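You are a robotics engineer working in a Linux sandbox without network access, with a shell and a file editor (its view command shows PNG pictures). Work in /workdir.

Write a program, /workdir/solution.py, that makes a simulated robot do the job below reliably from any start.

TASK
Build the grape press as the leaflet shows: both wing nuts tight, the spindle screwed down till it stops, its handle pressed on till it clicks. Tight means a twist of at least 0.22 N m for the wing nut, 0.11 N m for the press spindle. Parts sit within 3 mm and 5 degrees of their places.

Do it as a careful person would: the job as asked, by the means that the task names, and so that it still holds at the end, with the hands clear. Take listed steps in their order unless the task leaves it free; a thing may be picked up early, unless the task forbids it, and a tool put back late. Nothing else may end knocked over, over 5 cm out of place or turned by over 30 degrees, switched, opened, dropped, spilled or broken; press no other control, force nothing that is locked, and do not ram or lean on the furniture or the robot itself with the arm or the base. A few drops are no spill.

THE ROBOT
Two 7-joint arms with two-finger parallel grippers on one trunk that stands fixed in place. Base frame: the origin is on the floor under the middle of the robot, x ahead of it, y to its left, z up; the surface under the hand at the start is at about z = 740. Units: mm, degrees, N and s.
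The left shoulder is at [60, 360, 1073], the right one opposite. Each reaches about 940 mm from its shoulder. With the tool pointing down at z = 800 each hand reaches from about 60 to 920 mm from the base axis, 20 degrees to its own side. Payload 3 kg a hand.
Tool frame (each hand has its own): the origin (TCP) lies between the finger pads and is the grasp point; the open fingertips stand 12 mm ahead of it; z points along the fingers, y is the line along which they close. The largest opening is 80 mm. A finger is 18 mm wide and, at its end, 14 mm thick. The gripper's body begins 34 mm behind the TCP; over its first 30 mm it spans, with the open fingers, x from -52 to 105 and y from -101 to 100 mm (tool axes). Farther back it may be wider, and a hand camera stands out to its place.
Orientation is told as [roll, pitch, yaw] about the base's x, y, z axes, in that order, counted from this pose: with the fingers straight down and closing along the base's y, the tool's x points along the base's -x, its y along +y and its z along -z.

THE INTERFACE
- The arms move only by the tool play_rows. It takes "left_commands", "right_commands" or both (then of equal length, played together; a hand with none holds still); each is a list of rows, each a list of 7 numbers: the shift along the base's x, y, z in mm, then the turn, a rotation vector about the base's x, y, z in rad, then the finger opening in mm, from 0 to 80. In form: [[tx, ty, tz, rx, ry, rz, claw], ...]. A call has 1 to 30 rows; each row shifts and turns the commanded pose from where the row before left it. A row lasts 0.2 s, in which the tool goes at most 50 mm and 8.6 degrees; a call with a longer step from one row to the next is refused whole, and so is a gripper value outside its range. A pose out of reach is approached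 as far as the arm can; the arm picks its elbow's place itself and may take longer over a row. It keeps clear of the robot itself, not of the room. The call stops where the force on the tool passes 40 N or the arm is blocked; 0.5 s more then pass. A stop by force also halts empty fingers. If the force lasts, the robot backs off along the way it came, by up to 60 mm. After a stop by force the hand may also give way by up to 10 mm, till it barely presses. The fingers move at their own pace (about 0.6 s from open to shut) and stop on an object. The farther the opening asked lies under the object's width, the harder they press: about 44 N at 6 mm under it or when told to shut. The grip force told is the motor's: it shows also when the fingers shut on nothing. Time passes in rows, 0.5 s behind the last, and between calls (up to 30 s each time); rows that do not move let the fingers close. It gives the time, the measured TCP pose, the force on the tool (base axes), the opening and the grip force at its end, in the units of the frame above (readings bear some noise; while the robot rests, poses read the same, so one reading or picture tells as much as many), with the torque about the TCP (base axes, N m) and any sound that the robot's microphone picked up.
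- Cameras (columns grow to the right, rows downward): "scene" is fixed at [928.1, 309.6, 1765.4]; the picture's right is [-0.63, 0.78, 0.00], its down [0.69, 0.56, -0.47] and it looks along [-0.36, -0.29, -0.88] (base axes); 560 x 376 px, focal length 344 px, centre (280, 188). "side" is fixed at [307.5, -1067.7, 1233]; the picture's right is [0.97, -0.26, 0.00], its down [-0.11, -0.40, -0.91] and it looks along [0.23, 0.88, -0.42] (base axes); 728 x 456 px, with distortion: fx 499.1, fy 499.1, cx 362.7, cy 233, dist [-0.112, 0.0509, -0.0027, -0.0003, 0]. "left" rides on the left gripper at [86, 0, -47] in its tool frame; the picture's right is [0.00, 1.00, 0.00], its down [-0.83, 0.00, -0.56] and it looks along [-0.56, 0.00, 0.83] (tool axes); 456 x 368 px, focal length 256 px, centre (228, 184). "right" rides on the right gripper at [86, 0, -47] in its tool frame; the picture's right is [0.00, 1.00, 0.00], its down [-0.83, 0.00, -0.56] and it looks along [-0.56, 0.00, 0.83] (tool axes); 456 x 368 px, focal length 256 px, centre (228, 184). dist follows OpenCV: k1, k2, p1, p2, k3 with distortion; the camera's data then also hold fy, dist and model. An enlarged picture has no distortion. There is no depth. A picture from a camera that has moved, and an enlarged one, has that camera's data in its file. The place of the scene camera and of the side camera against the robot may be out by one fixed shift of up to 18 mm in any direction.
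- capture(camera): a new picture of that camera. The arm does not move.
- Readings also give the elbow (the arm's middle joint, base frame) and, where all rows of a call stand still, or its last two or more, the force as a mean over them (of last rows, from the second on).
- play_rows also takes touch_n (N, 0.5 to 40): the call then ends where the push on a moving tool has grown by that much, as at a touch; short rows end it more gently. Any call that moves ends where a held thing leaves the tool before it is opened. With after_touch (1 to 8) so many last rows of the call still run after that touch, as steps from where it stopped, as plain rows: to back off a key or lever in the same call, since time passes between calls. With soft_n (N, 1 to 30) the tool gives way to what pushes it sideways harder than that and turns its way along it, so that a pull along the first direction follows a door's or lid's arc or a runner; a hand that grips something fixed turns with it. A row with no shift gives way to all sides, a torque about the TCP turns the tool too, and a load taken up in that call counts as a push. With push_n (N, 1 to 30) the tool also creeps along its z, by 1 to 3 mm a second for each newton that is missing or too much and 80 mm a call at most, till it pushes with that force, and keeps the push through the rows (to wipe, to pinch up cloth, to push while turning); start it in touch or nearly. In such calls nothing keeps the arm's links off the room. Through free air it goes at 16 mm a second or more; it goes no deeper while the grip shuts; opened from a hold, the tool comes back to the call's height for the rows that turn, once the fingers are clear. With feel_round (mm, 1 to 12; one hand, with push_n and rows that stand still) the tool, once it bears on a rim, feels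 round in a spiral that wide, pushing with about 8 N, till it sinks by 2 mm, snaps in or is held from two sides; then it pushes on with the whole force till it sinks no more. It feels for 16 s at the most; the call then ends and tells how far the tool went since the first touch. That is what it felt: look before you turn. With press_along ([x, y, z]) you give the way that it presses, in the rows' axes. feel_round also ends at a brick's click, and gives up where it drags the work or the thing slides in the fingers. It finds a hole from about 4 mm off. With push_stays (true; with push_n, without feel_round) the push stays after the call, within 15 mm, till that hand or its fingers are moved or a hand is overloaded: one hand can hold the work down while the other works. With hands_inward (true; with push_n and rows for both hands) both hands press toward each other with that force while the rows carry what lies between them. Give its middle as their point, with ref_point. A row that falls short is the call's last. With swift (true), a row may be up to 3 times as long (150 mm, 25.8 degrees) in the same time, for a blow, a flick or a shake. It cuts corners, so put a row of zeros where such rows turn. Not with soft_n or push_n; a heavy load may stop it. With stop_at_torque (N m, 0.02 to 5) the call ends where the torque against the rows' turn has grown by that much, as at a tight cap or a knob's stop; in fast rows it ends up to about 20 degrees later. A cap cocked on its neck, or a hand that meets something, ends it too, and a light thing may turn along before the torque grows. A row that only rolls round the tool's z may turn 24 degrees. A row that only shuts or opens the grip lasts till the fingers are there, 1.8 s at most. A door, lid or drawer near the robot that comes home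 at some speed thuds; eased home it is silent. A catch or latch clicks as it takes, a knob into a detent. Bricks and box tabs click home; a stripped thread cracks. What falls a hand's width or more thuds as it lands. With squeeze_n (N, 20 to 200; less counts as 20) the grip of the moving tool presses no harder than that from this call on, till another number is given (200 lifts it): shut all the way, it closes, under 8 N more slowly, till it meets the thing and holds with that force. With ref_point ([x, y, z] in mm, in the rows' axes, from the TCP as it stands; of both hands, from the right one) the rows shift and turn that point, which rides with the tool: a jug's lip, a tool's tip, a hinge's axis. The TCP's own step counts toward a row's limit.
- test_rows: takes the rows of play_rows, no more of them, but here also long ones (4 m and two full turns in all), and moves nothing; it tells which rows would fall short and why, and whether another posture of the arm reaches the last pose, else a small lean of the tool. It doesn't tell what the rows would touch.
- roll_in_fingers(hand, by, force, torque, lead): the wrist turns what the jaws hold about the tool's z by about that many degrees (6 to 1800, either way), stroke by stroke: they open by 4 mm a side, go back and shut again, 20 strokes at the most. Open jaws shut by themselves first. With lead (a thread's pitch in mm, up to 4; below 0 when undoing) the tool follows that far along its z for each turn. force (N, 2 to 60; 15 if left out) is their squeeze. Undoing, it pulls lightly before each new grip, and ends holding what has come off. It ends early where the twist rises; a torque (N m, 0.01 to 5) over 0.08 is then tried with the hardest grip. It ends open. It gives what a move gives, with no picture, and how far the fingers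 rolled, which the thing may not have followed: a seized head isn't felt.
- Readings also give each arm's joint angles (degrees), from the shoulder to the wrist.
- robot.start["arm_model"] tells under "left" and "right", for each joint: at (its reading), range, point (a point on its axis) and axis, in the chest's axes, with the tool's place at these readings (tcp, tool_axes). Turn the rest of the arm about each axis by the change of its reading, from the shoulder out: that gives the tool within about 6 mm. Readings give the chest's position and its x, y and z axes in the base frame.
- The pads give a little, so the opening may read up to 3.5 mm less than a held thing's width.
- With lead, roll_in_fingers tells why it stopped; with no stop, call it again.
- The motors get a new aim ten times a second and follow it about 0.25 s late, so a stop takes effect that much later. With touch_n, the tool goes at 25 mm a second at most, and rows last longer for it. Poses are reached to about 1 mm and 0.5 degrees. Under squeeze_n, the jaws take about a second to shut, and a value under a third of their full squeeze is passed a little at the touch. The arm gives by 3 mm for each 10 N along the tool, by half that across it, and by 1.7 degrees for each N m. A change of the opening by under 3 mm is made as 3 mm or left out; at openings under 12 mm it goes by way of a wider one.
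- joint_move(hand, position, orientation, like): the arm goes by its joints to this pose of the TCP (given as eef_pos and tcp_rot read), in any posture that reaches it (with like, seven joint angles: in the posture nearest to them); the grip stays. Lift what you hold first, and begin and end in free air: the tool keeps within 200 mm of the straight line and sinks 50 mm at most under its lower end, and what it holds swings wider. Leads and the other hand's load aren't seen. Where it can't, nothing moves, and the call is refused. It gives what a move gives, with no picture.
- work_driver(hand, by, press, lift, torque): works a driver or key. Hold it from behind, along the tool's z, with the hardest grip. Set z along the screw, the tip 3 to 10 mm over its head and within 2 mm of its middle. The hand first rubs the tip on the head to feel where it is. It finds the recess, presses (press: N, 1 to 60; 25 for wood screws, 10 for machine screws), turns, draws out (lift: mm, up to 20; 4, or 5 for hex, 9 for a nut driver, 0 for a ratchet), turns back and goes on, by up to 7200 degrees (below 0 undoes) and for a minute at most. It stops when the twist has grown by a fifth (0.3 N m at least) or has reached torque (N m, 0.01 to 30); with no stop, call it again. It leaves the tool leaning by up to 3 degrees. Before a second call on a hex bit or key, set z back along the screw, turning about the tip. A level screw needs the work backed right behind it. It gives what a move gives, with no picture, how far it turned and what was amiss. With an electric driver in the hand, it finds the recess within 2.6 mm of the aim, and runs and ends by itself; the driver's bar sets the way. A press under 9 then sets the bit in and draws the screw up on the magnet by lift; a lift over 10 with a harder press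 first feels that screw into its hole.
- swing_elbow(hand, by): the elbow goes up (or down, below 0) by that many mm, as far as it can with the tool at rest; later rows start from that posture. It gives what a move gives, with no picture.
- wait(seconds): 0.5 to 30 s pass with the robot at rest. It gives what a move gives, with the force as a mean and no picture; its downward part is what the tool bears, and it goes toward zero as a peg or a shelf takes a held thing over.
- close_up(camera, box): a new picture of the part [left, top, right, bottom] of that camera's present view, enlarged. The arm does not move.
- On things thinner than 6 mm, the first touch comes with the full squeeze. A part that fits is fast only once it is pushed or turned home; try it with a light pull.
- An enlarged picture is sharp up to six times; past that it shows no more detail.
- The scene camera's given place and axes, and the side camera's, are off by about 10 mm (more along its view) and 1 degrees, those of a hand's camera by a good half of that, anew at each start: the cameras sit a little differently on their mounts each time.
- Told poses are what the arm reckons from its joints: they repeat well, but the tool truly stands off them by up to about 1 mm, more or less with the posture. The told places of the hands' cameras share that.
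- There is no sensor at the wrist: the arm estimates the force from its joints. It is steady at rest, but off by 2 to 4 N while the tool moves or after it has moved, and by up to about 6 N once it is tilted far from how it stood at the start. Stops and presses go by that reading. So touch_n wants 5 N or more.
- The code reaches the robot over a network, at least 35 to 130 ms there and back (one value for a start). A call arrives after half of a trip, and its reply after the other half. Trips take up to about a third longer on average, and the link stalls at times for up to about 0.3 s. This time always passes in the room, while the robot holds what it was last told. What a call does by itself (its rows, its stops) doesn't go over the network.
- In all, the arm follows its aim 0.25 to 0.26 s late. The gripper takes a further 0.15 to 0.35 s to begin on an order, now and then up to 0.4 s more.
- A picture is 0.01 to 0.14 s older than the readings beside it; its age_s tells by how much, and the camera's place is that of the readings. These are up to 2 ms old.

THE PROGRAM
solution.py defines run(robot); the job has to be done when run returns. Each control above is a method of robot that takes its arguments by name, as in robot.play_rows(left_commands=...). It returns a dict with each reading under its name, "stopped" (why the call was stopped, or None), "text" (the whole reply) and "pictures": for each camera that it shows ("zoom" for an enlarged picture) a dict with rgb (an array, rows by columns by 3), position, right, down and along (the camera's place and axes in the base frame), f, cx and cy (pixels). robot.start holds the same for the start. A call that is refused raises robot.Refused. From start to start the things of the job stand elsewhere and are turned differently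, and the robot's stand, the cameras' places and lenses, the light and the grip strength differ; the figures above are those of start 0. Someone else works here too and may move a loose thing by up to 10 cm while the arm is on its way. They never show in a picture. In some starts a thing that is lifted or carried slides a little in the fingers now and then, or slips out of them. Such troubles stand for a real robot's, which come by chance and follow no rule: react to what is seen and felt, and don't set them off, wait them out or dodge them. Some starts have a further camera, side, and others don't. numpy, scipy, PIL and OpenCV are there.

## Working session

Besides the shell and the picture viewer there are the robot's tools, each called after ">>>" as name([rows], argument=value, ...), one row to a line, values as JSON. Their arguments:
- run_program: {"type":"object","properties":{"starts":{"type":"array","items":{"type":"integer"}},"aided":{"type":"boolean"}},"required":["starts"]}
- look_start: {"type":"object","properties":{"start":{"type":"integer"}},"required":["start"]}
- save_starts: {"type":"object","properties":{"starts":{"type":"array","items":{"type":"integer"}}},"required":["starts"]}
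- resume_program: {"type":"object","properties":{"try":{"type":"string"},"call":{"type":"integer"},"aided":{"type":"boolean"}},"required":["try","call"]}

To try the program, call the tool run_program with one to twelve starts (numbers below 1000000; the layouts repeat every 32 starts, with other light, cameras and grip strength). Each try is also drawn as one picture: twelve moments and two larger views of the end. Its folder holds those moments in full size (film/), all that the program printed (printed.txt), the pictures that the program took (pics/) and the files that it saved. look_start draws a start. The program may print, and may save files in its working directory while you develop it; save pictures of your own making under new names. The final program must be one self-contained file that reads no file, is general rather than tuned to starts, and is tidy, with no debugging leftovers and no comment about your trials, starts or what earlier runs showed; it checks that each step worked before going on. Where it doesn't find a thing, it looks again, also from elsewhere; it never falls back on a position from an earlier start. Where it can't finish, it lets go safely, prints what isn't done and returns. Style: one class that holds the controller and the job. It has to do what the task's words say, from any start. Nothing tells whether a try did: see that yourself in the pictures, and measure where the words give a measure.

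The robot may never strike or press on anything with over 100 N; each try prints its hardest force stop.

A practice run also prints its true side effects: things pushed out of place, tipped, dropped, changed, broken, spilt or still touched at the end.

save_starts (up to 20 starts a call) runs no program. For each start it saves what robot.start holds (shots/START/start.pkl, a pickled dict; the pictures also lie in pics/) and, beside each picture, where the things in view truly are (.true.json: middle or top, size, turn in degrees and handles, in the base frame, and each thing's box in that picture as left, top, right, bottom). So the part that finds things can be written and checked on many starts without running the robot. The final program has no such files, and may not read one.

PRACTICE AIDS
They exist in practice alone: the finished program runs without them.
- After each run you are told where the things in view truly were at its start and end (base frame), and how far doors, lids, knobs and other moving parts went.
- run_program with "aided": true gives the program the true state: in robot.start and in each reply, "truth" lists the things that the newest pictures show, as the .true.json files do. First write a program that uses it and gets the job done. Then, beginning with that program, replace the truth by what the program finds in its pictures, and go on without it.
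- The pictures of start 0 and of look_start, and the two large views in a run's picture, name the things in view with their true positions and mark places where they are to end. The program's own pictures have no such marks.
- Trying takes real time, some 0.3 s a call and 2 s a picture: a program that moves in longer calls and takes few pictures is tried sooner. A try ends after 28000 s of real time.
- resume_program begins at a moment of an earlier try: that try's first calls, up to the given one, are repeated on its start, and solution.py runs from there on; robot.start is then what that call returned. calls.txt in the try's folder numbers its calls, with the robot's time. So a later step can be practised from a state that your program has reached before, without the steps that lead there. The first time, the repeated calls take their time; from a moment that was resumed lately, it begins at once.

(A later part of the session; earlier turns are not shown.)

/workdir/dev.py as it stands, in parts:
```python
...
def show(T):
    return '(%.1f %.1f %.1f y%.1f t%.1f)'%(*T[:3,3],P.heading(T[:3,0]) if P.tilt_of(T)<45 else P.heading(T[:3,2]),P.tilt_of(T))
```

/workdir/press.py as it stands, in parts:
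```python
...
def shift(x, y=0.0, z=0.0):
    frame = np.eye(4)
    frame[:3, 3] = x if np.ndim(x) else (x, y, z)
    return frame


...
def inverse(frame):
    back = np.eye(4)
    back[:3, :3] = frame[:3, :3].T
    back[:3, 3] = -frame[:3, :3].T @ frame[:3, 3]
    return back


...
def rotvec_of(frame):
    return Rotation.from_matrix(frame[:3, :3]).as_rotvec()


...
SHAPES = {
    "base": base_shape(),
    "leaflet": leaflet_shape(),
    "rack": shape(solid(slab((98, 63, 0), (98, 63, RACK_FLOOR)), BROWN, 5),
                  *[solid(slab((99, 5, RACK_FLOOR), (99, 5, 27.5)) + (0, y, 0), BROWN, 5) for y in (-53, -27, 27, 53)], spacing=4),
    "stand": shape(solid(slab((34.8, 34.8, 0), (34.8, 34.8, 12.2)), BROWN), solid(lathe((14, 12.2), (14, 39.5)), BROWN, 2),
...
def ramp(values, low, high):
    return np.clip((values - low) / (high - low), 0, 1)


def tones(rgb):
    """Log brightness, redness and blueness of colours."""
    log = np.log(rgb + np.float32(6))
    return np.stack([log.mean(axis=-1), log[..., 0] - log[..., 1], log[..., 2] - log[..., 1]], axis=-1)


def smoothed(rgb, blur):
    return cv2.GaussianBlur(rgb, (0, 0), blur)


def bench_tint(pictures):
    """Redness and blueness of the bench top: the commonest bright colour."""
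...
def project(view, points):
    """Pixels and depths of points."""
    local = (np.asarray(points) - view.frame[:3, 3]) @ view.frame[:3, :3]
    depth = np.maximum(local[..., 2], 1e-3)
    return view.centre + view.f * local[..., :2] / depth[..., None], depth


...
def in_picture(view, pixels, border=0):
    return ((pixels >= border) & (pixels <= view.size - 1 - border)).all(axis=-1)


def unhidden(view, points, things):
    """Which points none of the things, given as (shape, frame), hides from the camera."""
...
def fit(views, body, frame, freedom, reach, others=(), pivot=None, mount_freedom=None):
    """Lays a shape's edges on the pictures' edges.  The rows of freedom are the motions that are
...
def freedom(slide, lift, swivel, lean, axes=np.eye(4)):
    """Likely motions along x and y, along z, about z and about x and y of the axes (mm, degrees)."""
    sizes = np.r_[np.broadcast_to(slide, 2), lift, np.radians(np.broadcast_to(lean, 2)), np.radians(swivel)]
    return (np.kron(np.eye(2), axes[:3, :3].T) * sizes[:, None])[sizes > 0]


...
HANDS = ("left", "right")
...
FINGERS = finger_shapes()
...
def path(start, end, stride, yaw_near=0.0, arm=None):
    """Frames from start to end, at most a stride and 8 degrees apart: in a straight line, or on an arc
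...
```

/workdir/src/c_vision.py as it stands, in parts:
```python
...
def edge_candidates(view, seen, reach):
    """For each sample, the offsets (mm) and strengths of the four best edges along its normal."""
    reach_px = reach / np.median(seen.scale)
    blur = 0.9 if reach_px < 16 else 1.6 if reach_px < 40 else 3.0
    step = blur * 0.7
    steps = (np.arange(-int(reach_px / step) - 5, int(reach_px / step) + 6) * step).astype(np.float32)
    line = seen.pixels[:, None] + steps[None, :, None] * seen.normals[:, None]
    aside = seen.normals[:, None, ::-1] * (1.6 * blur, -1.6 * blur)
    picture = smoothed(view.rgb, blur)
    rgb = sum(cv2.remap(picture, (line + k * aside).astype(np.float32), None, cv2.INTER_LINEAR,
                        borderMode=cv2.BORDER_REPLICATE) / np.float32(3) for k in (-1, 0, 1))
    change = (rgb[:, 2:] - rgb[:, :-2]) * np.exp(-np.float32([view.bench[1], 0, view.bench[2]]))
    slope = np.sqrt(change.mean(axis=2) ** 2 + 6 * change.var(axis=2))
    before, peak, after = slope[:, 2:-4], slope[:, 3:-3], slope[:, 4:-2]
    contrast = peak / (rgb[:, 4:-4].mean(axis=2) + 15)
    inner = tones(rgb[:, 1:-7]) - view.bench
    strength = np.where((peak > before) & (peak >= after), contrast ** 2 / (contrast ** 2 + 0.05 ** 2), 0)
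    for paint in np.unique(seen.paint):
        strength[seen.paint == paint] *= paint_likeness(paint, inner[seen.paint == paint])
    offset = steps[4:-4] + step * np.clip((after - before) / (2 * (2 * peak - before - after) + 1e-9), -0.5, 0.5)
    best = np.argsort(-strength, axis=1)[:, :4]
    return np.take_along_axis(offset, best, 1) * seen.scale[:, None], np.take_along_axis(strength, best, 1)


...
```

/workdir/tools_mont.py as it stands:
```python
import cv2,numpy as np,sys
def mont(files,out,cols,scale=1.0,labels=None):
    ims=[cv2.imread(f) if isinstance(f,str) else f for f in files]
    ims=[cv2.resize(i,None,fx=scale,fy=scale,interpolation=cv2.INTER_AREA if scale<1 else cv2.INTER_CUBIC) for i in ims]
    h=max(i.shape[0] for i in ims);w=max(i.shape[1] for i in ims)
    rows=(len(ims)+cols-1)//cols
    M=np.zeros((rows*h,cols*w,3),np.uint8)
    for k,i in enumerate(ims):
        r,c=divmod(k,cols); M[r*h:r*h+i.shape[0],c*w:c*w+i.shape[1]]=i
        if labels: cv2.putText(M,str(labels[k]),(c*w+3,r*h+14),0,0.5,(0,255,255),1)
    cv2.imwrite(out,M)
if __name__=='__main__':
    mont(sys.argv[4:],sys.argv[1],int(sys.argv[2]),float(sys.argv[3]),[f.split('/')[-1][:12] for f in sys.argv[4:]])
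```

>>> run_program(starts=[0,1,2,3,4,5,6,7,8,9,10,11])

```text
start 0: the program ran to its end; ended at 110 s after 155 calls; force stops 0; side effects: none; picture: runs/010_start0/film.png
truly, at the start (base frame, mm): oak stave middle [728.0, 267.0, 787.0], turned -107.0 degrees; oak stave middle [571.0, 333.0, 787.0], turned 1.0 degrees; oak stave middle [480.0, 23.0, 787.0], turned 68.0 degrees; oak stave middle [494.0, 317.0, 787.0], turned 36.0 degrees; oak stave middle [449.0, 110.0, 787.0], turned 80.0 degrees; oak stave middle [773.0, 99.0, 787.0], turned -43.0 degrees; oak stave middle [422.0, 19.0, 787.0], turned -101.0 degrees; oak stave middle [698.0, 87.0, 787.0], turned 23.0 degrees; wooden ram middle [747.0, 177.0, 781.0], turned -173.0 degrees; iron hoop middle [824.0, -228.0, 748.0], turned 42.0 degrees; spacer sleeve middle [779.0, -16.0, 758.0], turned -32.0 degrees; spacer sleeve middle [656.0, -245.0, 758.0], turned -83.0 degrees; oak crossbeam middle [448.0, -314.0, 752.0], turned -82.0 degrees; wing nut middle [476.0, -146.0, 750.0], turned -31.0 degrees; wing nut middle [602.0, -250.0, 750.0], turned 140.0 degrees; press spindle middle [492.0, -366.0, 760.0], turned -56.0 degrees
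truly, at the end (base frame, mm): oak stave middle [728.0, 267.0, 787.0], turned -107.0 degrees; oak stave middle [571.0, 333.0, 787.0], turned 1.0 degrees; oak stave middle [480.0, 23.0, 787.0], turned 68.0 degrees; oak stave middle [494.0, 317.0, 787.0], turned 36.0 degrees; oak stave middle [449.0, 110.0, 787.0], turned 80.0 degrees; oak stave middle [773.0, 99.0, 787.0], turned -43.0 degrees; oak stave middle [422.0, 19.0, 787.0], turned -101.0 degrees; oak stave middle [698.0, 87.0, 787.0], turned 23.0 degrees; wooden ram middle [747.0, 177.0, 781.0], turned -173.0 degrees; iron hoop middle [824.0, -228.0, 748.0], turned 42.0 degrees; spacer sleeve middle [779.0, -16.0, 758.0], turned -32.0 degrees; spacer sleeve middle [656.0, -245.0, 758.0], turned -83.0 degrees; oak crossbeam middle [448.0, -314.0, 752.0], turned -82.0 degrees; wing nut middle [476.0, -146.0, 750.0], turned -31.0 degrees; wing nut middle [602.0, -250.0, 750.0], turned 140.0 degrees; press spindle middle [492.0, -366.0, 760.0], turned -56.0 degrees
base [630. -90. 797.] 0.94869137
clock 109.6 real 88 20:47:36

start 1: the program ran to its end; ended at 113 s after 155 calls; force stops 0; side effects: none; picture: runs/010_start1/film.png
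truly, at the start (base frame, mm): oak stave middle [373.0, 464.0, 787.0], turned -115.0 degrees; oak stave middle [568.0, 508.0, 787.0], turned 146.0 degrees; oak stave middle [660.0, 223.0, 787.0], turned -171.0 degrees; oak stave middle [364.0, 143.0, 787.0], turned -106.0 degrees; oak stave middle [482.0, 227.0, 791.0], turned 103.0 degrees; oak stave middle [659.0, 420.0, 787.0], turned 120.0 degrees; oak stave middle [411.0, 205.0, 787.0], turned 154.0 degrees; oak stave middle [511.0, 544.0, 787.0], turned -3.0 degrees; wooden ram middle [673.0, 293.0, 781.0], turned -4.0 degrees; iron hoop middle [759.0, 3.0, 748.0], turned -162.0 degrees; spacer sleeve middle [578.0, -59.0, 758.0], turned 116.0 degrees; spacer sleeve middle [776.0, -311.0, 758.0], turned -172.0 degrees; oak crossbeam middle [357.0, -155.0, 752.0], turned -86.0 degrees; wing nut middle [394.0, 52.0, 750.0], turned -150.0 degrees; wing nut middle [368.0, -1.0, 750.0], turned -14.0 degrees; press spindle middle [485.0, -338.0, 751.0], turned 130.0 degrees
truly, at the end (base frame, mm): oak stave middle [373.0, 464.0, 787.0], turned -115.0 degrees; oak stave middle [568.0, 508.0, 787.0], turned 146.0 degrees; oak stave middle [660.0, 223.0, 787.0], turned -171.0 degrees; oak stave middle [364.0, 143.0, 787.0], turned -106.0 degrees; oak stave middle [482.0, 227.0, 791.0], turned 103.0 degrees; oak stave middle [659.0, 420.0, 787.0], turned 120.0 degrees; oak stave middle [411.0, 205.0, 787.0], turned 154.0 degrees; oak stave middle [511.0, 544.0, 787.0], turned -3.0 degrees; wooden ram middle [673.0, 293.0, 781.0], turned -4.0 degrees; iron hoop middle [759.0, 3.0, 748.0], turned -162.0 degrees; spacer sleeve middle [578.0, -59.0, 758.0], turned 116.0 degrees; spacer sleeve middle [776.0, -311.0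, 758.0], turned -172.0 degrees; oak crossbeam middle [357.0, -155.0, 752.0], turned -86.0 degrees; wing nut middle [394.0, 52.0, 750.0], turned -150.0 degrees; wing nut middle [368.0, -1.0, 750.0], turned -14.0 degrees; press spindle middle [485.0, -338.0, 751.0], turned 130.0 degrees
base [538. 102. 797.] 0.8834779
clock 113.0 real 89 20:47:37

start 2: the program ran to its end; ended at 116 s after 155 calls; force stops 0; side effects: none; picture: runs/010_start2/film.png
truly, at the start (base frame, mm): oak stave middle [478.0, 420.0, 787.0], turned 74.0 degrees; oak stave middle [489.0, 293.0, 755.0], turned 80.0 degrees; oak stave middle [443.0, 167.0, 787.0], turned -79.0 degrees; oak stave middle [776.0, 419.0, 787.0], turned 85.0 degrees; oak stave middle [488.0, 507.0, 787.0], turned -32.0 degrees; oak stave middle [799.0, 270.0, 787.0], turned -7.0 degrees; oak stave middle [776.0, 64.0, 787.0], turned 26.0 degrees; oak stave middle [442.0, 33.0, 787.0], turned 135.0 degrees; wooden ram middle [717.0, 287.0, 781.0], turned 93.0 degrees; iron hoop middle [706.0, -120.0, 748.0], turned -7.0 degrees; spacer sleeve middle [574.0, -41.0, 758.0], turned -163.0 degrees; spacer sleeve middle [834.0, -93.0, 758.0], turned 27.0 degrees; oak crossbeam middle [536.0, -238.0, 752.0], turned -82.0 degrees; wing nut middle [803.0, -250.0, 750.0], turned -81.0 degrees; wing nut middle [508.0, 211.0, 750.0], turned 126.0 degrees; press spindle middle [773.0, -30.0, 751.0], turned -103.0 degrees
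truly, at the end (base frame, mm): oak stave middle [478.0, 420.0, 787.0], turned 74.0 degrees; oak stave middle [489.0, 293.0, 755.0], turned 80.0 degrees; oak stave middle [443.0, 167.0, 787.0], turned -79.0 degrees; oak stave middle [776.0, 419.0, 787.0], turned 85.0 degrees; oak stave middle [488.0, 507.0, 787.0], turned -32.0 degrees; oak stave middle [799.0, 270.0, 787.0], turned -7.0 degrees; oak stave middle [776.0, 64.0, 787.0], turned 26.0 degrees; oak stave middle [442.0, 33.0, 787.0], turned 135.0 degrees; wooden ram middle [717.0, 287.0, 781.0], turned 93.0 degrees; iron hoop middle [706.0, -120.0, 748.0], turned -7.0 degrees; spacer sleeve middle [574.0, -41.0, 758.0], turned -163.0 degrees; spacer sleeve middle [834.0, -93.0, 758.0], turned 27.0 degrees; oak crossbeam middle [536.0, -238.0, 752.0], turned -82.0 degrees; wing nut middle [803.0, -250.0, 750.0], turned -81.0 degrees; wing nut middle [508.0, 211.0, 750.0], turned 126.0 degrees; press spindle middle [773.0, -30.0, 751.0], turned -103.0 degrees
base [642.  98. 797.] 0.97808284
clock 116.0 real 88 20:47:34

start 3: the program ran to its end; ended at 118 s after 155 calls; force stops 0; side effects: none; picture: runs/010_start3/film.png
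truly, at the start (base frame, mm): oak stave middle [551.0, 126.0, 787.0], turned 25.0 degrees; oak stave middle [613.0, 432.0, 799.0], turned -164.0 degrees; oak stave middle [712.0, 234.0, 787.0], turned -24.0 degrees; oak stave middle [726.0, 417.0, 787.0], turned 30.0 degrees; oak stave middle [491.0, 132.0, 787.0], turned -141.0 degrees; oak stave middle [610.0, 265.0, 799.0], turned 142.0 degrees; oak stave middle [806.0, 240.0, 787.0], turned 117.0 degrees; oak stave middle [623.0, 494.0, 787.0], turned 28.0 degrees; wooden ram middle [490.0, 332.0, 781.0], turned 3.0 degrees; iron hoop middle [728.0, -179.0, 748.0], turned -12.0 degrees; spacer sleeve middle [486.0, -172.0, 758.0], turned -114.0 degrees; spacer sleeve middle [817.0, 77.0, 758.0], turned -3.0 degrees; oak crossbeam middle [539.0, -158.0, 752.0], turned -93.0 degrees; wing nut middle [582.0, -385.0, 750.0], turned -96.0 degrees; wing nut middle [621.0, -325.0, 750.0], turned -41.0 degrees; press spindle middle [759.0, -351.0, 761.0], turned -84.0 degrees
truly, at the end (base frame, mm): oak stave middle [551.0, 126.0, 787.0], turned 25.0 degrees; oak stave middle [613.0, 432.0, 799.0], turned -164.0 degrees; oak stave middle [712.0, 234.0, 787.0], turned -24.0 degrees; oak stave middle [726.0, 417.0, 787.0], turned 30.0 degrees; oak stave middle [491.0, 132.0, 787.0], turned -141.0 degrees; oak stave middle [610.0, 265.0, 799.0], turned 142.0 degrees; oak stave middle [806.0, 240.0, 787.0], turned 117.0 degrees; oak stave middle [623.0, 494.0, 787.0], turned 28.0 degrees; wooden ram middle [490.0, 332.0, 781.0], turned 3.0 degrees; iron hoop middle [728.0, -179.0, 748.0], turned -12.0 degrees; spacer sleeve middle [486.0, -172.0, 758.0], turned -114.0 degrees; spacer sleeve middle [817.0, 77.0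, 758.0], turned -3.0 degrees; oak crossbeam middle [539.0, -158.0, 752.0], turned -93.0 degrees; wing nut middle [582.0, -385.0, 750.0], turned -96.0 degrees; wing nut middle [621.0, -325.0, 750.0], turned -41.0 degrees; press spindle middle [759.0, -351.0, 761.0], turned -84.0 degrees
base [682.  46. 797.] 0.9741267
clock 117.5 real 88 20:47:36

start 4: the program ran to its end; ended at 121 s after 155 calls; force stops 0; side effects: none; picture: runs/010_start4/film.png
truly, at the start (base frame, mm): oak stave middle [458.0, 270.0, 787.0], turned 6.0 degrees; oak stave middle [532.0, 504.0, 787.0], turned -102.0 degrees; oak stave middle [472.0, 468.0, 787.0], turned -143.0 degrees; oak stave middle [652.0, 266.0, 787.0], turned 155.0 degrees; oak stave middle [798.0, 279.0, 787.0], turned -119.0 degrees; oak stave middle [513.0, 156.0, 787.0], turned 103.0 degrees; oak stave middle [448.0, 218.0, 787.0], turned -48.0 degrees; oak stave middle [430.0, 48.0, 787.0], turned -172.0 degrees; wooden ram middle [763.0, 144.0, 781.0], turned 121.0 degrees; iron hoop middle [762.0, -159.0, 748.0], turned -101.0 degrees; spacer sleeve middle [446.0, -84.0, 758.0], turned -68.0 degrees; spacer sleeve middle [796.0, -28.0, 758.0], turned 101.0 degrees; oak crossbeam middle [522.0, -266.0, 752.0], turned -114.0 degrees; wing nut middle [636.0, -132.0, 750.0], turned 52.0 degrees; wing nut middle [476.0, 82.0, 750.0], turned -116.0 degrees; press spindle middle [740.0, 34.0, 751.0], turned 9.0 degrees
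truly, at the end (base frame, mm): oak stave middle [458.0, 270.0, 787.0], turned 6.0 degrees; oak stave middle [532.0, 504.0, 787.0], turned -102.0 degrees; oak stave middle [472.0, 468.0, 787.0], turned -143.0 degrees; oak stave middle [652.0, 266.0, 787.0], turned 155.0 degrees; oak stave middle [798.0, 279.0, 787.0], turned -119.0 degrees; oak stave middle [513.0, 156.0, 787.0], turned 103.0 degrees; oak stave middle [448.0, 218.0, 787.0], turned -48.0 degrees; oak stave middle [430.0, 48.0, 787.0], turned -172.0 degrees; wooden ram middle [763.0, 144.0, 781.0], turned 121.0 degrees; iron hoop middle [762.0, -159.0, 748.0], turned -101.0 degrees; spacer sleeve middle [446.0, -84.0, 758.0], turned -68.0 degrees; spacer sleeve middle [796.0, -28.0, 758.0], turned 101.0 degrees; oak crossbeam middle [522.0, -266.0, 752.0], turned -114.0 degrees; wing nut middle [636.0, -132.0, 750.0], turned 52.0 degrees; wing nut middle [476.0, 82.0, 750.0], turned -116.0 degrees; press spindle middle [740.0, 34.0, 751.0], turned 9.0 degrees
base [642. 102. 797.] 0.98648524
clock 121.3 real 93 20:47:53

start 5: the program ran to its end; ended at 126 s after 155 calls; force stops 0; side effects: none; picture: runs/010_start5/film.png
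truly, at the start (base frame, mm): oak stave middle [851.0, 193.0, 787.0], turned 19.0 degrees; oak stave middle [488.0, 277.0, 787.0], turned -154.0 degrees; oak stave middle [507.0, 132.0, 787.0], turned 25.0 degrees; oak stave middle [598.0, 2.0, 787.0], turned -111.0 degrees; oak stave middle [501.0, 167.0, 787.0], turned 2.0 degrees; oak stave middle [647.0, 380.0, 787.0], turned -97.0 degrees; oak stave middle [540.0, 351.0, 787.0], turned -87.0 degrees; oak stave middle [712.0, 231.0, 787.0], turned 51.0 degrees; wooden ram middle [798.0, 281.0, 781.0], turned -105.0 degrees; iron hoop middle [689.0, -271.0, 748.0], turned 30.0 degrees; spacer sleeve middle [511.0, -156.0, 758.0], turned -172.0 degrees; spacer sleeve middle [936.0, -366.0, 758.0], turned -170.0 degrees; oak crossbeam middle [512.0, -320.0, 752.0], turned -90.0 degrees; wing nut middle [881.0, -121.0, 750.0], turned -57.0 degrees; wing nut middle [538.0, -67.0, 750.0], turned 31.0 degrees; press spindle middle [605.0, -322.0, 751.0], turned -63.0 degrees
truly, at the end (base frame, mm): oak stave middle [851.0, 193.0, 787.0], turned 19.0 degrees; oak stave middle [488.0, 277.0, 787.0], turned -154.0 degrees; oak stave middle [507.0, 132.0, 787.0], turned 25.0 degrees; oak stave middle [598.0, 2.0, 787.0], turned -111.0 degrees; oak stave middle [501.0, 167.0, 787.0], turned 2.0 degrees; oak stave middle [647.0, 380.0, 787.0], turned -97.0 degrees; oak stave middle [540.0, 351.0, 787.0], turned -87.0 degrees; oak stave middle [712.0, 231.0, 787.0], turned 51.0 degrees; wooden ram middle [798.0, 281.0, 781.0], turned -105.0 degrees; iron hoop middle [689.0, -271.0, 748.0], turned 30.0 degrees; spacer sleeve middle [511.0, -156.0, 758.0], turned -172.0 degrees; spacer sleeve middle [936.0, -366.0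, 758.0], turned -170.0 degrees; oak crossbeam middle [512.0, -320.0, 752.0], turned -90.0 degrees; wing nut middle [881.0, -121.0, 750.0], turned -57.0 degrees; wing nut middle [538.0, -67.0, 750.0], turned 31.0 degrees; press spindle middle [605.0, -322.0, 751.0], turned -63.0 degrees
base [690. -46. 797.] 0.98795813
clock 126.4 real 96 20:47:53

start 6: the program ran to its end; ended at 119 s after 155 calls; force stops 0; side effects: none; picture: runs/010_start6/film.png
truly, at the start (base frame, mm): oak stave middle [220.0, 180.0, 787.0], turned 4.0 degrees; oak stave middle [426.0, 153.0, 787.0], turned -129.0 degrees; oak stave middle [473.0, 201.0, 787.0], turned 139.0 degrees; oak stave middle [538.0, 151.0, 787.0], turned -43.0 degrees; oak stave middle [450.0, 331.0, 787.0], turned -14.0 degrees; oak stave middle [484.0, 404.0, 787.0], turned 149.0 degrees; oak stave middle [282.0, 334.0, 787.0], turned 77.0 degrees; oak stave middle [243.0, -77.0, 787.0], turned 114.0 degrees; wooden ram middle [332.0, -32.0, 781.0], turned 64.0 degrees; iron hoop middle [644.0, -110.0, 748.0], turned -14.0 degrees; spacer sleeve middle [402.0, -392.0, 758.0], turned 138.0 degrees; spacer sleeve middle [605.0, -324.0, 758.0], turned -61.0 degrees; oak crossbeam middle [262.0, -270.0, 752.0], turned -90.0 degrees; wing nut middle [212.0, -225.0, 750.0], turned -103.0 degrees; wing nut middle [416.0, -208.0, 750.0], turned 77.0 degrees; press spindle middle [561.0, -195.0, 758.0], turned 24.0 degrees
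truly, at the end (base frame, mm): oak stave middle [220.0, 180.0, 787.0], turned 4.0 degrees; oak stave middle [426.0, 153.0, 787.0], turned -129.0 degrees; oak stave middle [473.0, 201.0, 787.0], turned 139.0 degrees; oak stave middle [538.0, 151.0, 787.0], turned -43.0 degrees; oak stave middle [450.0, 331.0, 787.0], turned -14.0 degrees; oak stave middle [484.0, 404.0, 787.0], turned 149.0 degrees; oak stave middle [282.0, 334.0, 787.0], turned 77.0 degrees; oak stave middle [243.0, -77.0, 787.0], turned 114.0 degrees; wooden ram middle [332.0, -32.0, 781.0], turned 64.0 degrees; iron hoop middle [644.0, -110.0, 748.0], turned -14.0 degrees; spacer sleeve middle [402.0, -392.0, 758.0], turned 138.0 degrees; spacer sleeve middle [605.0, -324.0, 758.0], turned -61.0 degrees; oak crossbeam middle [262.0, -270.0, 752.0], turned -90.0 degrees; wing nut middle [212.0, -225.0, 750.0], turned -103.0 degrees; press spindle middle [561.0, -195.0, 758.0], turned 24.0 degrees; cross handle middle [490.0, -380.0, 750.0], turned 96.0 degrees
base [438.   2. 797.] 0.2591749
clock 119.1 real 92 20:47:52

start 7: the program ran to its end; ended at 124 s after 155 calls; force stops 0; side effects: none; picture: runs/010_start7/film.png
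truly, at the start (base frame, mm): oak stave middle [615.0, 340.0, 787.0], turned 154.0 degrees; oak stave middle [686.0, 163.0, 747.0], turned -86.0 degrees; oak stave middle [361.0, 91.0, 787.0], turned 12.0 degrees; oak stave middle [341.0, 171.0, 787.0], turned -69.0 degrees; oak stave middle [581.0, 504.0, 787.0], turned -31.0 degrees; oak stave middle [617.0, 431.0, 787.0], turned 121.0 degrees; oak stave middle [352.0, 316.0, 787.0], turned -85.0 degrees; oak stave middle [413.0, 530.0, 787.0], turned -28.0 degrees; wooden ram middle [680.0, 246.0, 781.0], turned -4.0 degrees; iron hoop middle [674.0, -89.0, 748.0], turned 117.0 degrees; spacer sleeve middle [507.0, 234.0, 758.0], turned -67.0 degrees; spacer sleeve middle [396.0, 17.0, 758.0], turned -176.0 degrees; oak crossbeam middle [410.0, -168.0, 752.0], turned -101.0 degrees; wing nut middle [501.0, -93.0, 750.0], turned 124.0 degrees; wing nut middle [347.0, -7.0, 750.0], turned -50.0 degrees; press spindle middle [682.0, -359.0, 751.0], turned -150.0 degrees
truly, at the end (base frame, mm): oak stave middle [615.0, 340.0, 787.0], turned 154.0 degrees; oak stave middle [686.0, 163.0, 747.0], turned -86.0 degrees; oak stave middle [361.0, 91.0, 787.0], turned 12.0 degrees; oak stave middle [341.0, 171.0, 787.0], turned -69.0 degrees; oak stave middle [581.0, 504.0, 787.0], turned -31.0 degrees; oak stave middle [617.0, 431.0, 787.0], turned 121.0 degrees; oak stave middle [352.0, 316.0, 787.0], turned -85.0 degrees; oak stave middle [413.0, 530.0, 787.0], turned -28.0 degrees; wooden ram middle [680.0, 246.0, 781.0], turned -4.0 degrees; iron hoop middle [674.0, -89.0, 748.0], turned 117.0 degrees; spacer sleeve middle [507.0, 234.0, 758.0], turned -67.0 degrees; spacer sleeve middle [396.0, 17.0, 758.0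], turned -176.0 degrees; oak crossbeam middle [410.0, -168.0, 752.0], turned -101.0 degrees; wing nut middle [501.0, -93.0, 750.0], turned 124.0 degrees; wing nut middle [347.0, -7.0, 750.0], turned -50.0 degrees; press spindle middle [682.0, -359.0, 751.0], turned -150.0 degrees
base [542. 106. 797.] 0.8855005
clock 123.8 real 94 20:47:55

start 8: the program ran to its end; ended at 110 s after 155 calls; force stops 0; side effects: none; picture: runs/010_start8/film.png
truly, at the start (base frame, mm): oak stave middle [370.0, -36.0, 787.0], turned 166.0 degrees; oak stave middle [415.0, 33.0, 787.0], turned 72.0 degrees; oak stave middle [435.0, -54.0, 787.0], turned -158.0 degrees; oak stave middle [343.0, 185.0, 787.0], turned 1.0 degrees; oak stave middle [612.0, 206.0, 787.0], turned -170.0 degrees; oak stave middle [505.0, 36.0, 787.0], turned 38.0 degrees; oak stave middle [369.0, 330.0, 787.0], turned -158.0 degrees; oak stave middle [642.0, 249.0, 787.0], turned -22.0 degrees; wooden ram middle [643.0, 99.0, 781.0], turned 175.0 degrees; iron hoop middle [754.0, -164.0, 748.0], turned 168.0 degrees; spacer sleeve middle [466.0, -499.0, 758.0], turned 139.0 degrees; spacer sleeve middle [441.0, -150.0, 758.0], turned 0.0 degrees; oak crossbeam middle [355.0, -313.0, 752.0], turned 80.0 degrees; wing nut middle [568.0, -566.0, 750.0], turned -81.0 degrees; wing nut middle [337.0, -121.0, 750.0], turned 79.0 degrees; press spindle middle [681.0, -476.0, 751.0], turned -28.0 degrees
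truly, at the end (base frame, mm): oak stave middle [370.0, -36.0, 787.0], turned 166.0 degrees; oak stave middle [415.0, 33.0, 787.0], turned 72.0 degrees; oak stave middle [435.0, -54.0, 787.0], turned -158.0 degrees; oak stave middle [343.0, 185.0, 787.0], turned 1.0 degrees; oak stave middle [612.0, 206.0, 787.0], turned -170.0 degrees; oak stave middle [505.0, 36.0, 787.0], turned 38.0 degrees; oak stave middle [369.0, 330.0, 787.0], turned -158.0 degrees; oak stave middle [642.0, 249.0, 787.0], turned -22.0 degrees; wooden ram middle [643.0, 99.0, 781.0], turned 175.0 degrees; iron hoop middle [754.0, -164.0, 748.0], turned 168.0 degrees; spacer sleeve middle [466.0, -499.0, 758.0], turned 139.0 degrees; spacer sleeve middle [441.0, -150.0, 758.0], turned 0.0 degrees; oak crossbeam middle [355.0, -313.0, 752.0], turned 80.0 degrees; wing nut middle [568.0, -566.0, 750.0], turned -81.0 degrees; wing nut middle [337.0, -121.0, 750.0], turned 79.0 degrees; press spindle middle [681.0, -476.0, 751.0], turned -28.0 degrees
base [542. -98. 797.] 0.79365736
clock 110.1 real 89 20:48:04

start 9: the program ran to its end; ended at 119 s after 155 calls; force stops 0; side effects: none; picture: runs/010_start9/film.png
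truly, at the start (base frame, mm): oak stave middle [586.0, 424.0, 787.0], turned -163.0 degrees; oak stave middle [670.0, 405.0, 787.0], turned 97.0 degrees; oak stave middle [454.0, 333.0, 787.0], turned 36.0 degrees; oak stave middle [734.0, 129.0, 787.0], turned 12.0 degrees; oak stave middle [493.0, 52.0, 787.0], turned -18.0 degrees; oak stave middle [756.0, 318.0, 787.0], turned 144.0 degrees; oak stave middle [430.0, 281.0, 787.0], turned 45.0 degrees; oak stave middle [795.0, -40.0, 787.0], turned -16.0 degrees; wooden ram middle [722.0, 215.0, 781.0], turned 109.0 degrees; iron hoop middle [813.0, -247.0, 748.0], turned -34.0 degrees; spacer sleeve middle [745.0, 21.0, 758.0], turned -77.0 degrees; spacer sleeve middle [612.0, -270.0, 758.0], turned 128.0 degrees; oak crossbeam middle [455.0, -306.0, 752.0], turned 78.0 degrees; wing nut middle [498.0, -53.0, 750.0], turned -30.0 degrees; wing nut middle [629.0, -177.0, 750.0], turned 74.0 degrees; press spindle middle [716.0, -168.0, 751.0], turned -15.0 degrees
truly, at the end (base frame, mm): oak stave middle [586.0, 424.0, 787.0], turned -163.0 degrees; oak stave middle [670.0, 405.0, 787.0], turned 97.0 degrees; oak stave middle [454.0, 333.0, 787.0], turned 36.0 degrees; oak stave middle [734.0, 129.0, 787.0], turned 12.0 degrees; oak stave middle [493.0, 52.0, 787.0], turned -18.0 degrees; oak stave middle [756.0, 318.0, 787.0], turned 144.0 degrees; oak stave middle [430.0, 281.0, 787.0], turned 45.0 degrees; oak stave middle [795.0, -40.0, 787.0], turned -16.0 degrees; wooden ram middle [722.0, 215.0, 781.0], turned 109.0 degrees; iron hoop middle [813.0, -247.0, 748.0], turned -34.0 degrees; spacer sleeve middle [745.0, 21.0, 758.0], turned -77.0 degrees; spacer sleeve middle [612.0, -270.0, 758.0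], turned 128.0 degrees; oak crossbeam middle [455.0, -306.0, 752.0], turned 78.0 degrees; wing nut middle [498.0, -53.0, 750.0], turned -30.0 degrees; wing nut middle [629.0, -177.0, 750.0], turned 74.0 degrees; press spindle middle [716.0, -168.0, 751.0], turned -15.0 degrees
base [630.   2. 797.] 0.9452711
clock 119.4 real 95 20:48:08

start 10: the program ran to its end; ended at 127 s after 155 calls; force stops 0; side effects: none; picture: runs/010_start10/film.png
truly, at the start (base frame, mm): oak stave middle [552.0, 308.0, 787.0], turned 48.0 degrees; oak stave middle [720.0, 210.0, 787.0], turned -34.0 degrees; oak stave middle [462.0, 257.0, 799.0], turned 46.0 degrees; oak stave middle [340.0, 187.0, 747.0], turned -83.0 degrees; oak stave middle [468.0, 441.0, 787.0], turned 154.0 degrees; oak stave middle [513.0, 158.0, 787.0], turned -21.0 degrees; oak stave middle [621.0, 51.0, 787.0], turned -157.0 degrees; oak stave middle [683.0, -53.0, 787.0], turned 67.0 degrees; wooden ram middle [612.0, 193.0, 781.0], turned 126.0 degrees; iron hoop middle [549.0, -222.0, 748.0], turned -5.0 degrees; spacer sleeve middle [369.0, 5.0, 758.0], turned 159.0 degrees; spacer sleeve middle [701.0, -413.0, 758.0], turned 39.0 degrees; oak crossbeam middle [431.0, 28.0, 752.0], turned 91.0 degrees; wing nut middle [358.0, 111.0, 750.0], turned -81.0 degrees; wing nut middle [349.0, -60.0, 750.0], turned -94.0 degrees; press spindle middle [343.0, -251.0, 751.0], turned 114.0 degrees
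truly, at the end (base frame, mm): oak stave middle [552.0, 308.0, 787.0], turned 48.0 degrees; oak stave middle [720.0, 210.0, 787.0], turned -34.0 degrees; oak stave middle [462.0, 257.0, 799.0], turned 46.0 degrees; oak stave middle [340.0, 187.0, 747.0], turned -83.0 degrees; oak stave middle [468.0, 441.0, 787.0], turned 154.0 degrees; oak stave middle [513.0, 158.0, 787.0], turned -21.0 degrees; oak stave middle [621.0, 51.0, 787.0], turned -157.0 degrees; oak stave middle [683.0, -53.0, 787.0], turned 67.0 degrees; wooden ram middle [612.0, 193.0, 781.0], turned 126.0 degrees; iron hoop middle [549.0, -222.0, 748.0], turned -5.0 degrees; spacer sleeve middle [369.0, 5.0, 758.0], turned 159.0 degrees; spacer sleeve middle [701.0, -413.0, 758.0], turned 39.0 degrees; oak crossbeam middle [431.0, 28.0, 752.0], turned 91.0 degrees; wing nut middle [358.0, 111.0, 750.0], turned -81.0 degrees; wing nut middle [349.0, -60.0, 750.0], turned -94.0 degrees; press spindle middle [343.0, -251.0, 751.0], turned 114.0 degrees
base [546.  -2. 797.] 0.8094428
clock 126.5 real 99 20:48:13

start 11: the program ran to its end; ended at 114 s after 155 calls; force stops 0; side effects: none; picture: runs/010_start11/film.png
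truly, at the start (base frame, mm): oak stave middle [600.0, 213.0, 787.0], turned -179.0 degrees; oak stave middle [527.0, 342.0, 747.0], turned -91.0 degrees; oak stave middle [517.0, 219.0, 787.0], turned 81.0 degrees; oak stave middle [403.0, 185.0, 787.0], turned -61.0 degrees; oak stave middle [538.0, 431.0, 747.0], turned 105.0 degrees; oak stave middle [444.0, 478.0, 787.0], turned 27.0 degrees; oak stave middle [582.0, 271.0, 787.0], turned 155.0 degrees; oak stave middle [601.0, 155.0, 787.0], turned -124.0 degrees; wooden ram middle [633.0, 2.0, 781.0], turned -24.0 degrees; iron hoop middle [568.0, -190.0, 748.0], turned -3.0 degrees; spacer sleeve middle [459.0, -81.0, 758.0], turned 31.0 degrees; spacer sleeve middle [360.0, -350.0, 758.0], turned 54.0 degrees; oak crossbeam middle [326.0, -169.0, 752.0], turned -98.0 degrees; wing nut middle [443.0, -318.0, 750.0], turned -6.0 degrees; wing nut middle [332.0, 88.0, 750.0], turned 15.0 degrees; press spindle middle [620.0, -95.0, 751.0], turned -126.0 degrees
truly, at the end (base frame, mm): oak stave middle [600.0, 213.0, 787.0], turned -179.0 degrees; oak stave middle [527.0, 342.0, 747.0], turned -91.0 degrees; oak stave middle [517.0, 219.0, 787.0], turned 81.0 degrees; oak stave middle [403.0, 185.0, 787.0], turned -61.0 degrees; oak stave middle [538.0, 431.0, 747.0], turned 105.0 degrees; oak stave middle [444.0, 478.0, 787.0], turned 27.0 degrees; oak stave middle [582.0, 271.0, 787.0], turned 155.0 degrees; oak stave middle [601.0, 155.0, 787.0], turned -124.0 degrees; wooden ram middle [633.0, 2.0, 781.0], turned -24.0 degrees; iron hoop middle [568.0, -190.0, 748.0], turned -3.0 degrees; spacer sleeve middle [459.0, -81.0, 758.0], turned 31.0 degrees; spacer sleeve middle [360.0, -350.0, 758.0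], turned 54.0 degrees; oak crossbeam middle [326.0, -169.0, 752.0], turned -98.0 degrees; wing nut middle [443.0, -318.0, 750.0], turned -6.0 degrees; wing nut middle [332.0, 88.0, 750.0], turned 15.0 degrees; press spindle middle [620.0, -95.0, 751.0], turned -126.0 degrees
base [490.  74. 797.] 0.69188046
clock 113.8 real 93 20:48:07
```

```bash
cd /workdir
cat > tmp/cal2.py <<'E'
import sys; sys.path.insert(0,'/workdir')
from dev import *
from press import *
import time
def mosaic(full,tiles):
    rgb=np.empty((736,912,3),np.uint8); g=[]
    for t,(l,tp) in zip(tiles,[(l,tp) for l in(0,228) for tp in(0,184)]):
        gain=full.rgb[tp:tp+184,l:l+228].mean(axis=(0,1))/t.rgb.mean(axis=(0,1)); g.append(gain)
        rgb[2*tp:2*tp+368,2*l:2*l+456]=np.clip(t.rgb*gain,0,255)
    return rgb,np.array(g)
S=pickle.load(open('data/survey3.pkl','rb'))
for k in (2,7,12):
    st=S['stops'][k]; print(np.round(mosaic(st[0],st[1:])[1],2).tolist(),st[0].centre,st[0].f,[ (t.centre,t.f) for t in st[1:3]],np.abs(st[0].told-st[1].told).max())
for n in map(int,sys.argv[1:]):
    S=pickle.load(open(f'data/survey{n}.pkl','rb'))
    for h in HANDS:
        t=time.time()
        C=[v for c in S['calib'] for v in c if v.hand==h]; W=[s[0] for s in S['stops'] if s[0].hand==h]
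        tint=bench_tint([dict(rgb=v.rgb) for v in W])
        for v in C+W: v.bench[1:]=tint; v.screens=[(FINGERS[s],v.tool@shift(0,s*v.gap/2,0)) for s in(-1,1)]
        F=shift(*S['B'][:2],740)
        out=''
        for V,reach,fr,mf in ((C[::2],20,freedom(8,0,5,0),[5,5,5,.012,.012,.012]),(C+W,5,freedom(3,0,1,0),[3,3,3,.008,.008,.008]),(C+W,2,freedom(1,1,1,0),[1,1,1,.003,.003,.003])):
            r=fit(V,SHAPES['base'],F,fr,reach,mount_freedom=mf); F=r.frame; M=inverse(V[0].told)@V[0].frame
            for v in C+W: v.frame=v.told@M
            out+=' %.2f'%r.score
        print(n,h,show(F),out,np.round(M[:3,3],1),np.round(np.degrees(rotvec_of(M)),2),'%.1fs'%(time.time()-t))
E
OMP_NUM_THREADS=1 python tmp/cal2.py 0 1 2 3 4 5 6 7 8 9 10 11
```

```text
[[0.92, 0.92, 0.91], [0.88, 0.88, 0.87], [0.89, 0.88, 0.88], [0.77, 0.77, 0.76]] [227.5 183.5] 256.3 [(array([455.5, 367.5]), 512.5), (array([455.5,  -0.5]), 512.5)] 0.1999999999998181
[[0.8, 0.79, 0.78], [0.86, 0.86, 0.85], [0.76, 0.75, 0.74], [0.77, 0.76, 0.76]] [227.5 183.5] 256.3 [(array([455.5, 367.5]), 512.5), (array([455.5,  -0.5]), 512.5)] 0.0999999999999659
[[0.81, 0.81, 0.8], [0.86, 0.85, 0.84], [0.87, 0.86, 0.86], [0.85, 0.84, 0.84]] [227.5 183.5] 256.3 [(array([455.5, 367.5]), 512.5), (array([455.5,  -0.5]), 512.5)] 0.10000000000002274Traceback (most recent call last):
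  File "/workdir/tmp/cal2.py", line 24, in <module>
    r=fit(V,SHAPES['base'],F,fr,reach,mount_freedom=mf); F=r.frame; M=inverse(V[0].told)@V[0].frame
  File "/workdir/press.py", line 421, in fit
    evidence = edge_evidence(views, body, now, span, others, pivot + state @ basis[:, :3])
  File "/workdir/press.py", line 400, in edge_evidence
    return Item(**dict(zip(("offsets", "strengths", "rates", "length", "scale"), map(np.concatenate, zip(*parts)))))
                  ~~~~^^^^^^^^^^^^^^^^^^^^^^^^^^^^^^^^^^^^^^^^^^^^^^^^^^^^^^^^^^^^^^^^^^^^^^^^^^^^^^^^^^^^^^^^^^^^^
ValueError: all the input array dimensions except for the concatenation axis must match exactly, but along dimension 1, the array at index 0 has size 4 and the array at index 16 has size 3
```

```bash
cd /workdir; python - <<'E'
s=open('src/c_vision.py').read()
s=s.replace("""    steps = (np.arange(-int(reach_px / step) - 5, int(reach_px / step) + 6) * step).astype(np.float32)
""","""    half = max(int(reach_px / step), 1) + 5
    steps = (np.arange(-half, half + 1) * step).astype(np.float32)
""")
s=s.replace("best = np.argsort(-strength, axis=1)[:, :4]","best = np.argsort(-strength, axis=1)[:, :4]")
open('src/c_vision.py','w').write(s)
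E
OMP_NUM_THREADS=1 python tmp/cal2.py 0 1 2 3 4 5 6 7 8 9 10 11 | tail -24
```

```text
0 left (636.4 -99.9 740.8 y-0.1 t0.0)  0.59 0.60 0.60 [ -2.2   2.7 -13.8] [-0.23 -0.15  0.22] 0.9s
0 right (636.8 -99.5 740.3 y-0.0 t0.0)  0.59 0.62 0.62 [ 4.9 -4.6  3. ] [-0.11 -0.39  0.16] 1.0s
1 left (536.9 99.7 740.0 y-0.0 t0.0)  0.64 0.62 0.62 [ 0.1  0.3 -6.9] [-0.   -0.45 -0.21] 0.9s
1 right (536.9 99.8 740.7 y-0.1 t0.0)  0.62 0.65 0.65 [ 1.8  2.5 -3.7] [0.78 0.42 0.25] 0.9s
2 left (637.6 100.2 740.4 y0.0 t0.0)  0.63 0.63 0.63 [-1.4  1.  18.8] [0.3  0.89 0.16] 1.0s
2 right (637.3 99.2 741.0 y-0.1 t0.0)  0.64 0.66 0.66 [-2.9  1.7 -0.6] [0.68 0.47 0.13] 1.0s
3 left (686.0 49.8 740.3 y0.0 t0.0)  0.63 0.63 0.63 [ 2.7 -2.6  4.1] [-0.35 -0.04 -0.04] 1.0s
3 right (686.3 50.1 739.7 y-0.0 t0.0)  0.64 0.67 0.67 [-2.3  4.1  6. ] [-0.31  0.29  0.27] 1.0s
4 left (636.7 99.6 740.6 y-0.1 t0.0)  0.57 0.58 0.58 [  3.7  -3.6 -12.4] [ 0.46 -0.7   0.44] 1.0s
4 right (636.7 99.4 739.2 y-0.0 t0.0)  0.57 0.61 0.62 [-4.3 -1.8 -2.8] [ 0.25 -0.5   0.61] 1.0s
5 left (686.9 -50.3 740.2 y-0.1 t0.0)  0.65 0.65 0.65 [ 4.2 -1.1 -1.2] [ 0.54 -0.6  -0.03] 1.0s
5 right (686.4 -48.7 739.4 y0.1 t0.0)  0.66 0.69 0.69 [-2.2  3.  -3.8] [-0.04  0.06 -0.98] 1.0s
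6 left (435.9 0.3 740.8 y-0.0 t0.0)  0.52 0.53 0.53 [ 2.2  3.8 -2.9] [ 0.16 -0.15 -0.15] 1.1s
6 right (436.5 -0.4 739.8 y-0.1 t0.0)  0.70 0.69 0.69 [-0.1  0.8 11.1] [ 0.23 -0.25 -0.3 ] 1.2s
7 left (536.9 100.7 740.8 y-0.0 t0.0)  0.64 0.62 0.62 [ 0.4 -1.8 -0. ] [ 0.05 -0.37  0.48] 1.2s
7 right (537.2 100.7 740.4 y-0.1 t0.0)  0.66 0.68 0.68 [-0.2 -0.8 -9.5] [ 0.04  0.08 -0.27] 1.2s
8 left (537.1 -100.2 740.5 y0.0 t0.0)  0.51 0.52 0.52 [  1.6  -2.4 -16. ] [-0.31  0.23 -0.12] 1.0s
8 right (537.3 -100.1 740.0 y0.0 t0.0)  0.68 0.68 0.68 [ 2.2  5.6 -6.8] [0.14 0.5  0.4 ] 1.0s
9 left (637.1 0.4 740.0 y0.0 t0.0)  0.56 0.57 0.57 [-1.   2.9 -5.5] [-0.16 -0.04 -0.14] 1.0s
9 right (636.8 0.2 740.2 y-0.0 t0.0)  0.60 0.64 0.64 [ -4.    0.7 -11.7] [0.91 0.01 0.18] 1.0s
10 left (537.8 0.4 740.1 y0.1 t0.0)  0.63 0.60 0.60 [-3.3  1.5  8.2] [0.33 0.57 0.92] 1.2s
10 right (536.1 0.0 740.3 y0.0 t0.0)  0.60 0.62 0.63 [ 2.  -1.3  2.9] [ 0.19  0.26 -0.55] 1.0s
11 left (488.1 60.7 739.8 y0.7 t0.0)  0.18 0.16 0.16 [  0.   -2.4 -11.5] [-1.12 -1.55  0.53] 1.1s
11 right (486.9 51.3 738.5 y0.1 t0.0)  0.26 0.32 0.38 [-3.8  3.5  5.7] [0.27 0.28 0.19] 1.0s
```

```bash
cd /workdir; cat > tmp/loadS.py <<'E'
import sys; sys.path.insert(0,'/workdir')
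from dev import *
from press import *
import time,json
def truth(n):
    T={}
    for c in('scene','left','right','side'):
        f=f'/workdir/shots/{n}/pics/000_{c}.true.json'
        if os.path.exists(f):
            for t in json.load(open(f))['things']: T[tuple(t['centre'])]=t
    names={'oak stave':'stave','wooden ram':'ram','iron hoop':'hoop','spacer sleeve':'sleeve','oak crossbeam':'beam','wing nut':'nut','press spindle':'spindle','cross handle':'handle'}
    return [Item(kind=names[t['name']],centre=np.array(t['centre']),yaw=t['yaw'],tilt=t['tilt']) for t in T.values()]
def prep(n):
    f=f'/workdir/data/prep{n}.pkl'
    if os.path.exists(f): return pickle.load(open(f,'rb'))
    S=pickle.load(open(f'/workdir/data/survey{n}.pkl','rb')); out=[]; base={}
    for h in HANDS:
        C=[v for c in S['calib'] for v in c if v.hand==h]; W=[s for s in S['stops'] if s[0].hand==h]
        tint=bench_tint([dict(rgb=v[0].rgb) for v in W])
        W=[mosaic(s[0],s[1:]) for s in W]
        for v in C+W: v.bench[1:]=tint; v.screens=[(FINGERS[s],v.tool@shift(0,s*v.gap/2,0)) for s in(-1,1)]
        r=calibrate(C+W,shift(*S['B'][:2],740)); base[h]=r.frame
        print(n,h,show(r.frame),'%.2f'%r.score)
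        out+=W+C[::2]
    pickle.dump((out,base),open(f,'wb'))
    return out,base
E
cat >> src/c_vision.py <<'E'


def mosaic(view, tiles):
    """One view of twice the size from a view and its four enlarged quarters."""
    width, height = view.size
    rgb = cv2.resize(view.rgb, None, fx=2, fy=2)
    for tile, (left, top) in zip(tiles, ((0, 0), (0, height), (width, 0), (width, height))):
        part = rgb[top:top + height, left:left + width]
        part[:] = np.clip(tile.rgb * (part.mean(axis=(0, 1)) / tile.rgb.mean(axis=(0, 1))), 0, 255)
    return Item(**{**vars(view), "rgb": rgb, "f": 2 * view.f, "centre": 2 * view.centre + 0.5, "size": 2 * view.size})


def calibrate(views, base):
    """Fits the base's frame together with the mount of the camera that took the views, and corrects these."""
    for reach, slack in ((36, 1.0), (18, 0.6), (6, 0.3), (2, 0.15)):
        found = fit(views, SHAPES["base"], base, freedom(16 * slack, 0.7 * (reach < 3), 5 * slack, 0), reach,
                    mount_freedom=slack * np.array([5, 5, 10, 0.012, 0.012, 0.012]))
        base = found.frame
    return found
E
cat > tmp/t2.py <<'E'
from loadS import *
ims=[]
for n in (0,3,6,8,11):
    V,base=prep(n); T=truth(n)
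    for t in [t for t in T if t.kind in('nut','spindle')][1:]:
        vs=[v for v in V if v.size[0]>500 and in_picture(v,project(v,t.centre)[0],45) and unhidden(v,t.centre[None],v.screens)[0]]
        row=[[],[],[]]
        for v in vs[:7]:
            u,w=project(v,t.centre)[0].astype(int)
            tone=tones(smoothed(v.rgb,1.0))
            small=cv2.resize(v.rgb,None,fx=.25,fy=.25,interpolation=cv2.INTER_AREA)
            bg=tones(cv2.resize(cv2.medianBlur(small,31),None,fx=4,fy=4))
            c=np.s_[w-44:w+44,u-44:u+44]
            row[0].append(v.rgb[c][...,::-1])
            d=tone-v.bench; dl=(tone-bg)[...,0]
            row[1].append(np.dstack([ramp(d[...,2]-d[...,1],0.02,0.15),ramp(dl,.05,.3),ramp(-dl,.1,.5)])[c]*255)
        ims.append(np.vstack([np.hstack(r+[np.zeros((88,88,3))]*(7-len(r))) for r in row[:2]]).astype(np.uint8))
mont(ims,'/workdir/tmp/m.png',2,1.2)
E
cd tmp; OMP_NUM_THREADS=1 python t2.py
```

```text
0 left (636.4 -99.9 740.8 y-0.1 t0.0) 0.63
0 right (636.8 -99.5 740.3 y-0.0 t0.0) 0.66
3 left (686.0 49.8 740.3 y0.0 t0.0) 0.66
3 right (686.3 50.1 739.7 y-0.0 t0.0) 0.69
6 left (435.9 0.3 740.9 y-0.0 t0.0) 0.56
6 right (436.4 -0.4 739.9 y-0.1 t0.0) 0.69
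8 left (537.1 -100.2 740.5 y0.0 t0.0) 0.55
8 right (537.3 -100.1 740.0 y0.0 t0.0) 0.71
11 left (486.9 51.1 741.4 y0.1 t0.0) 0.58
11 right (486.5 49.9 739.7 y-0.0 t0.0) 0.69
```

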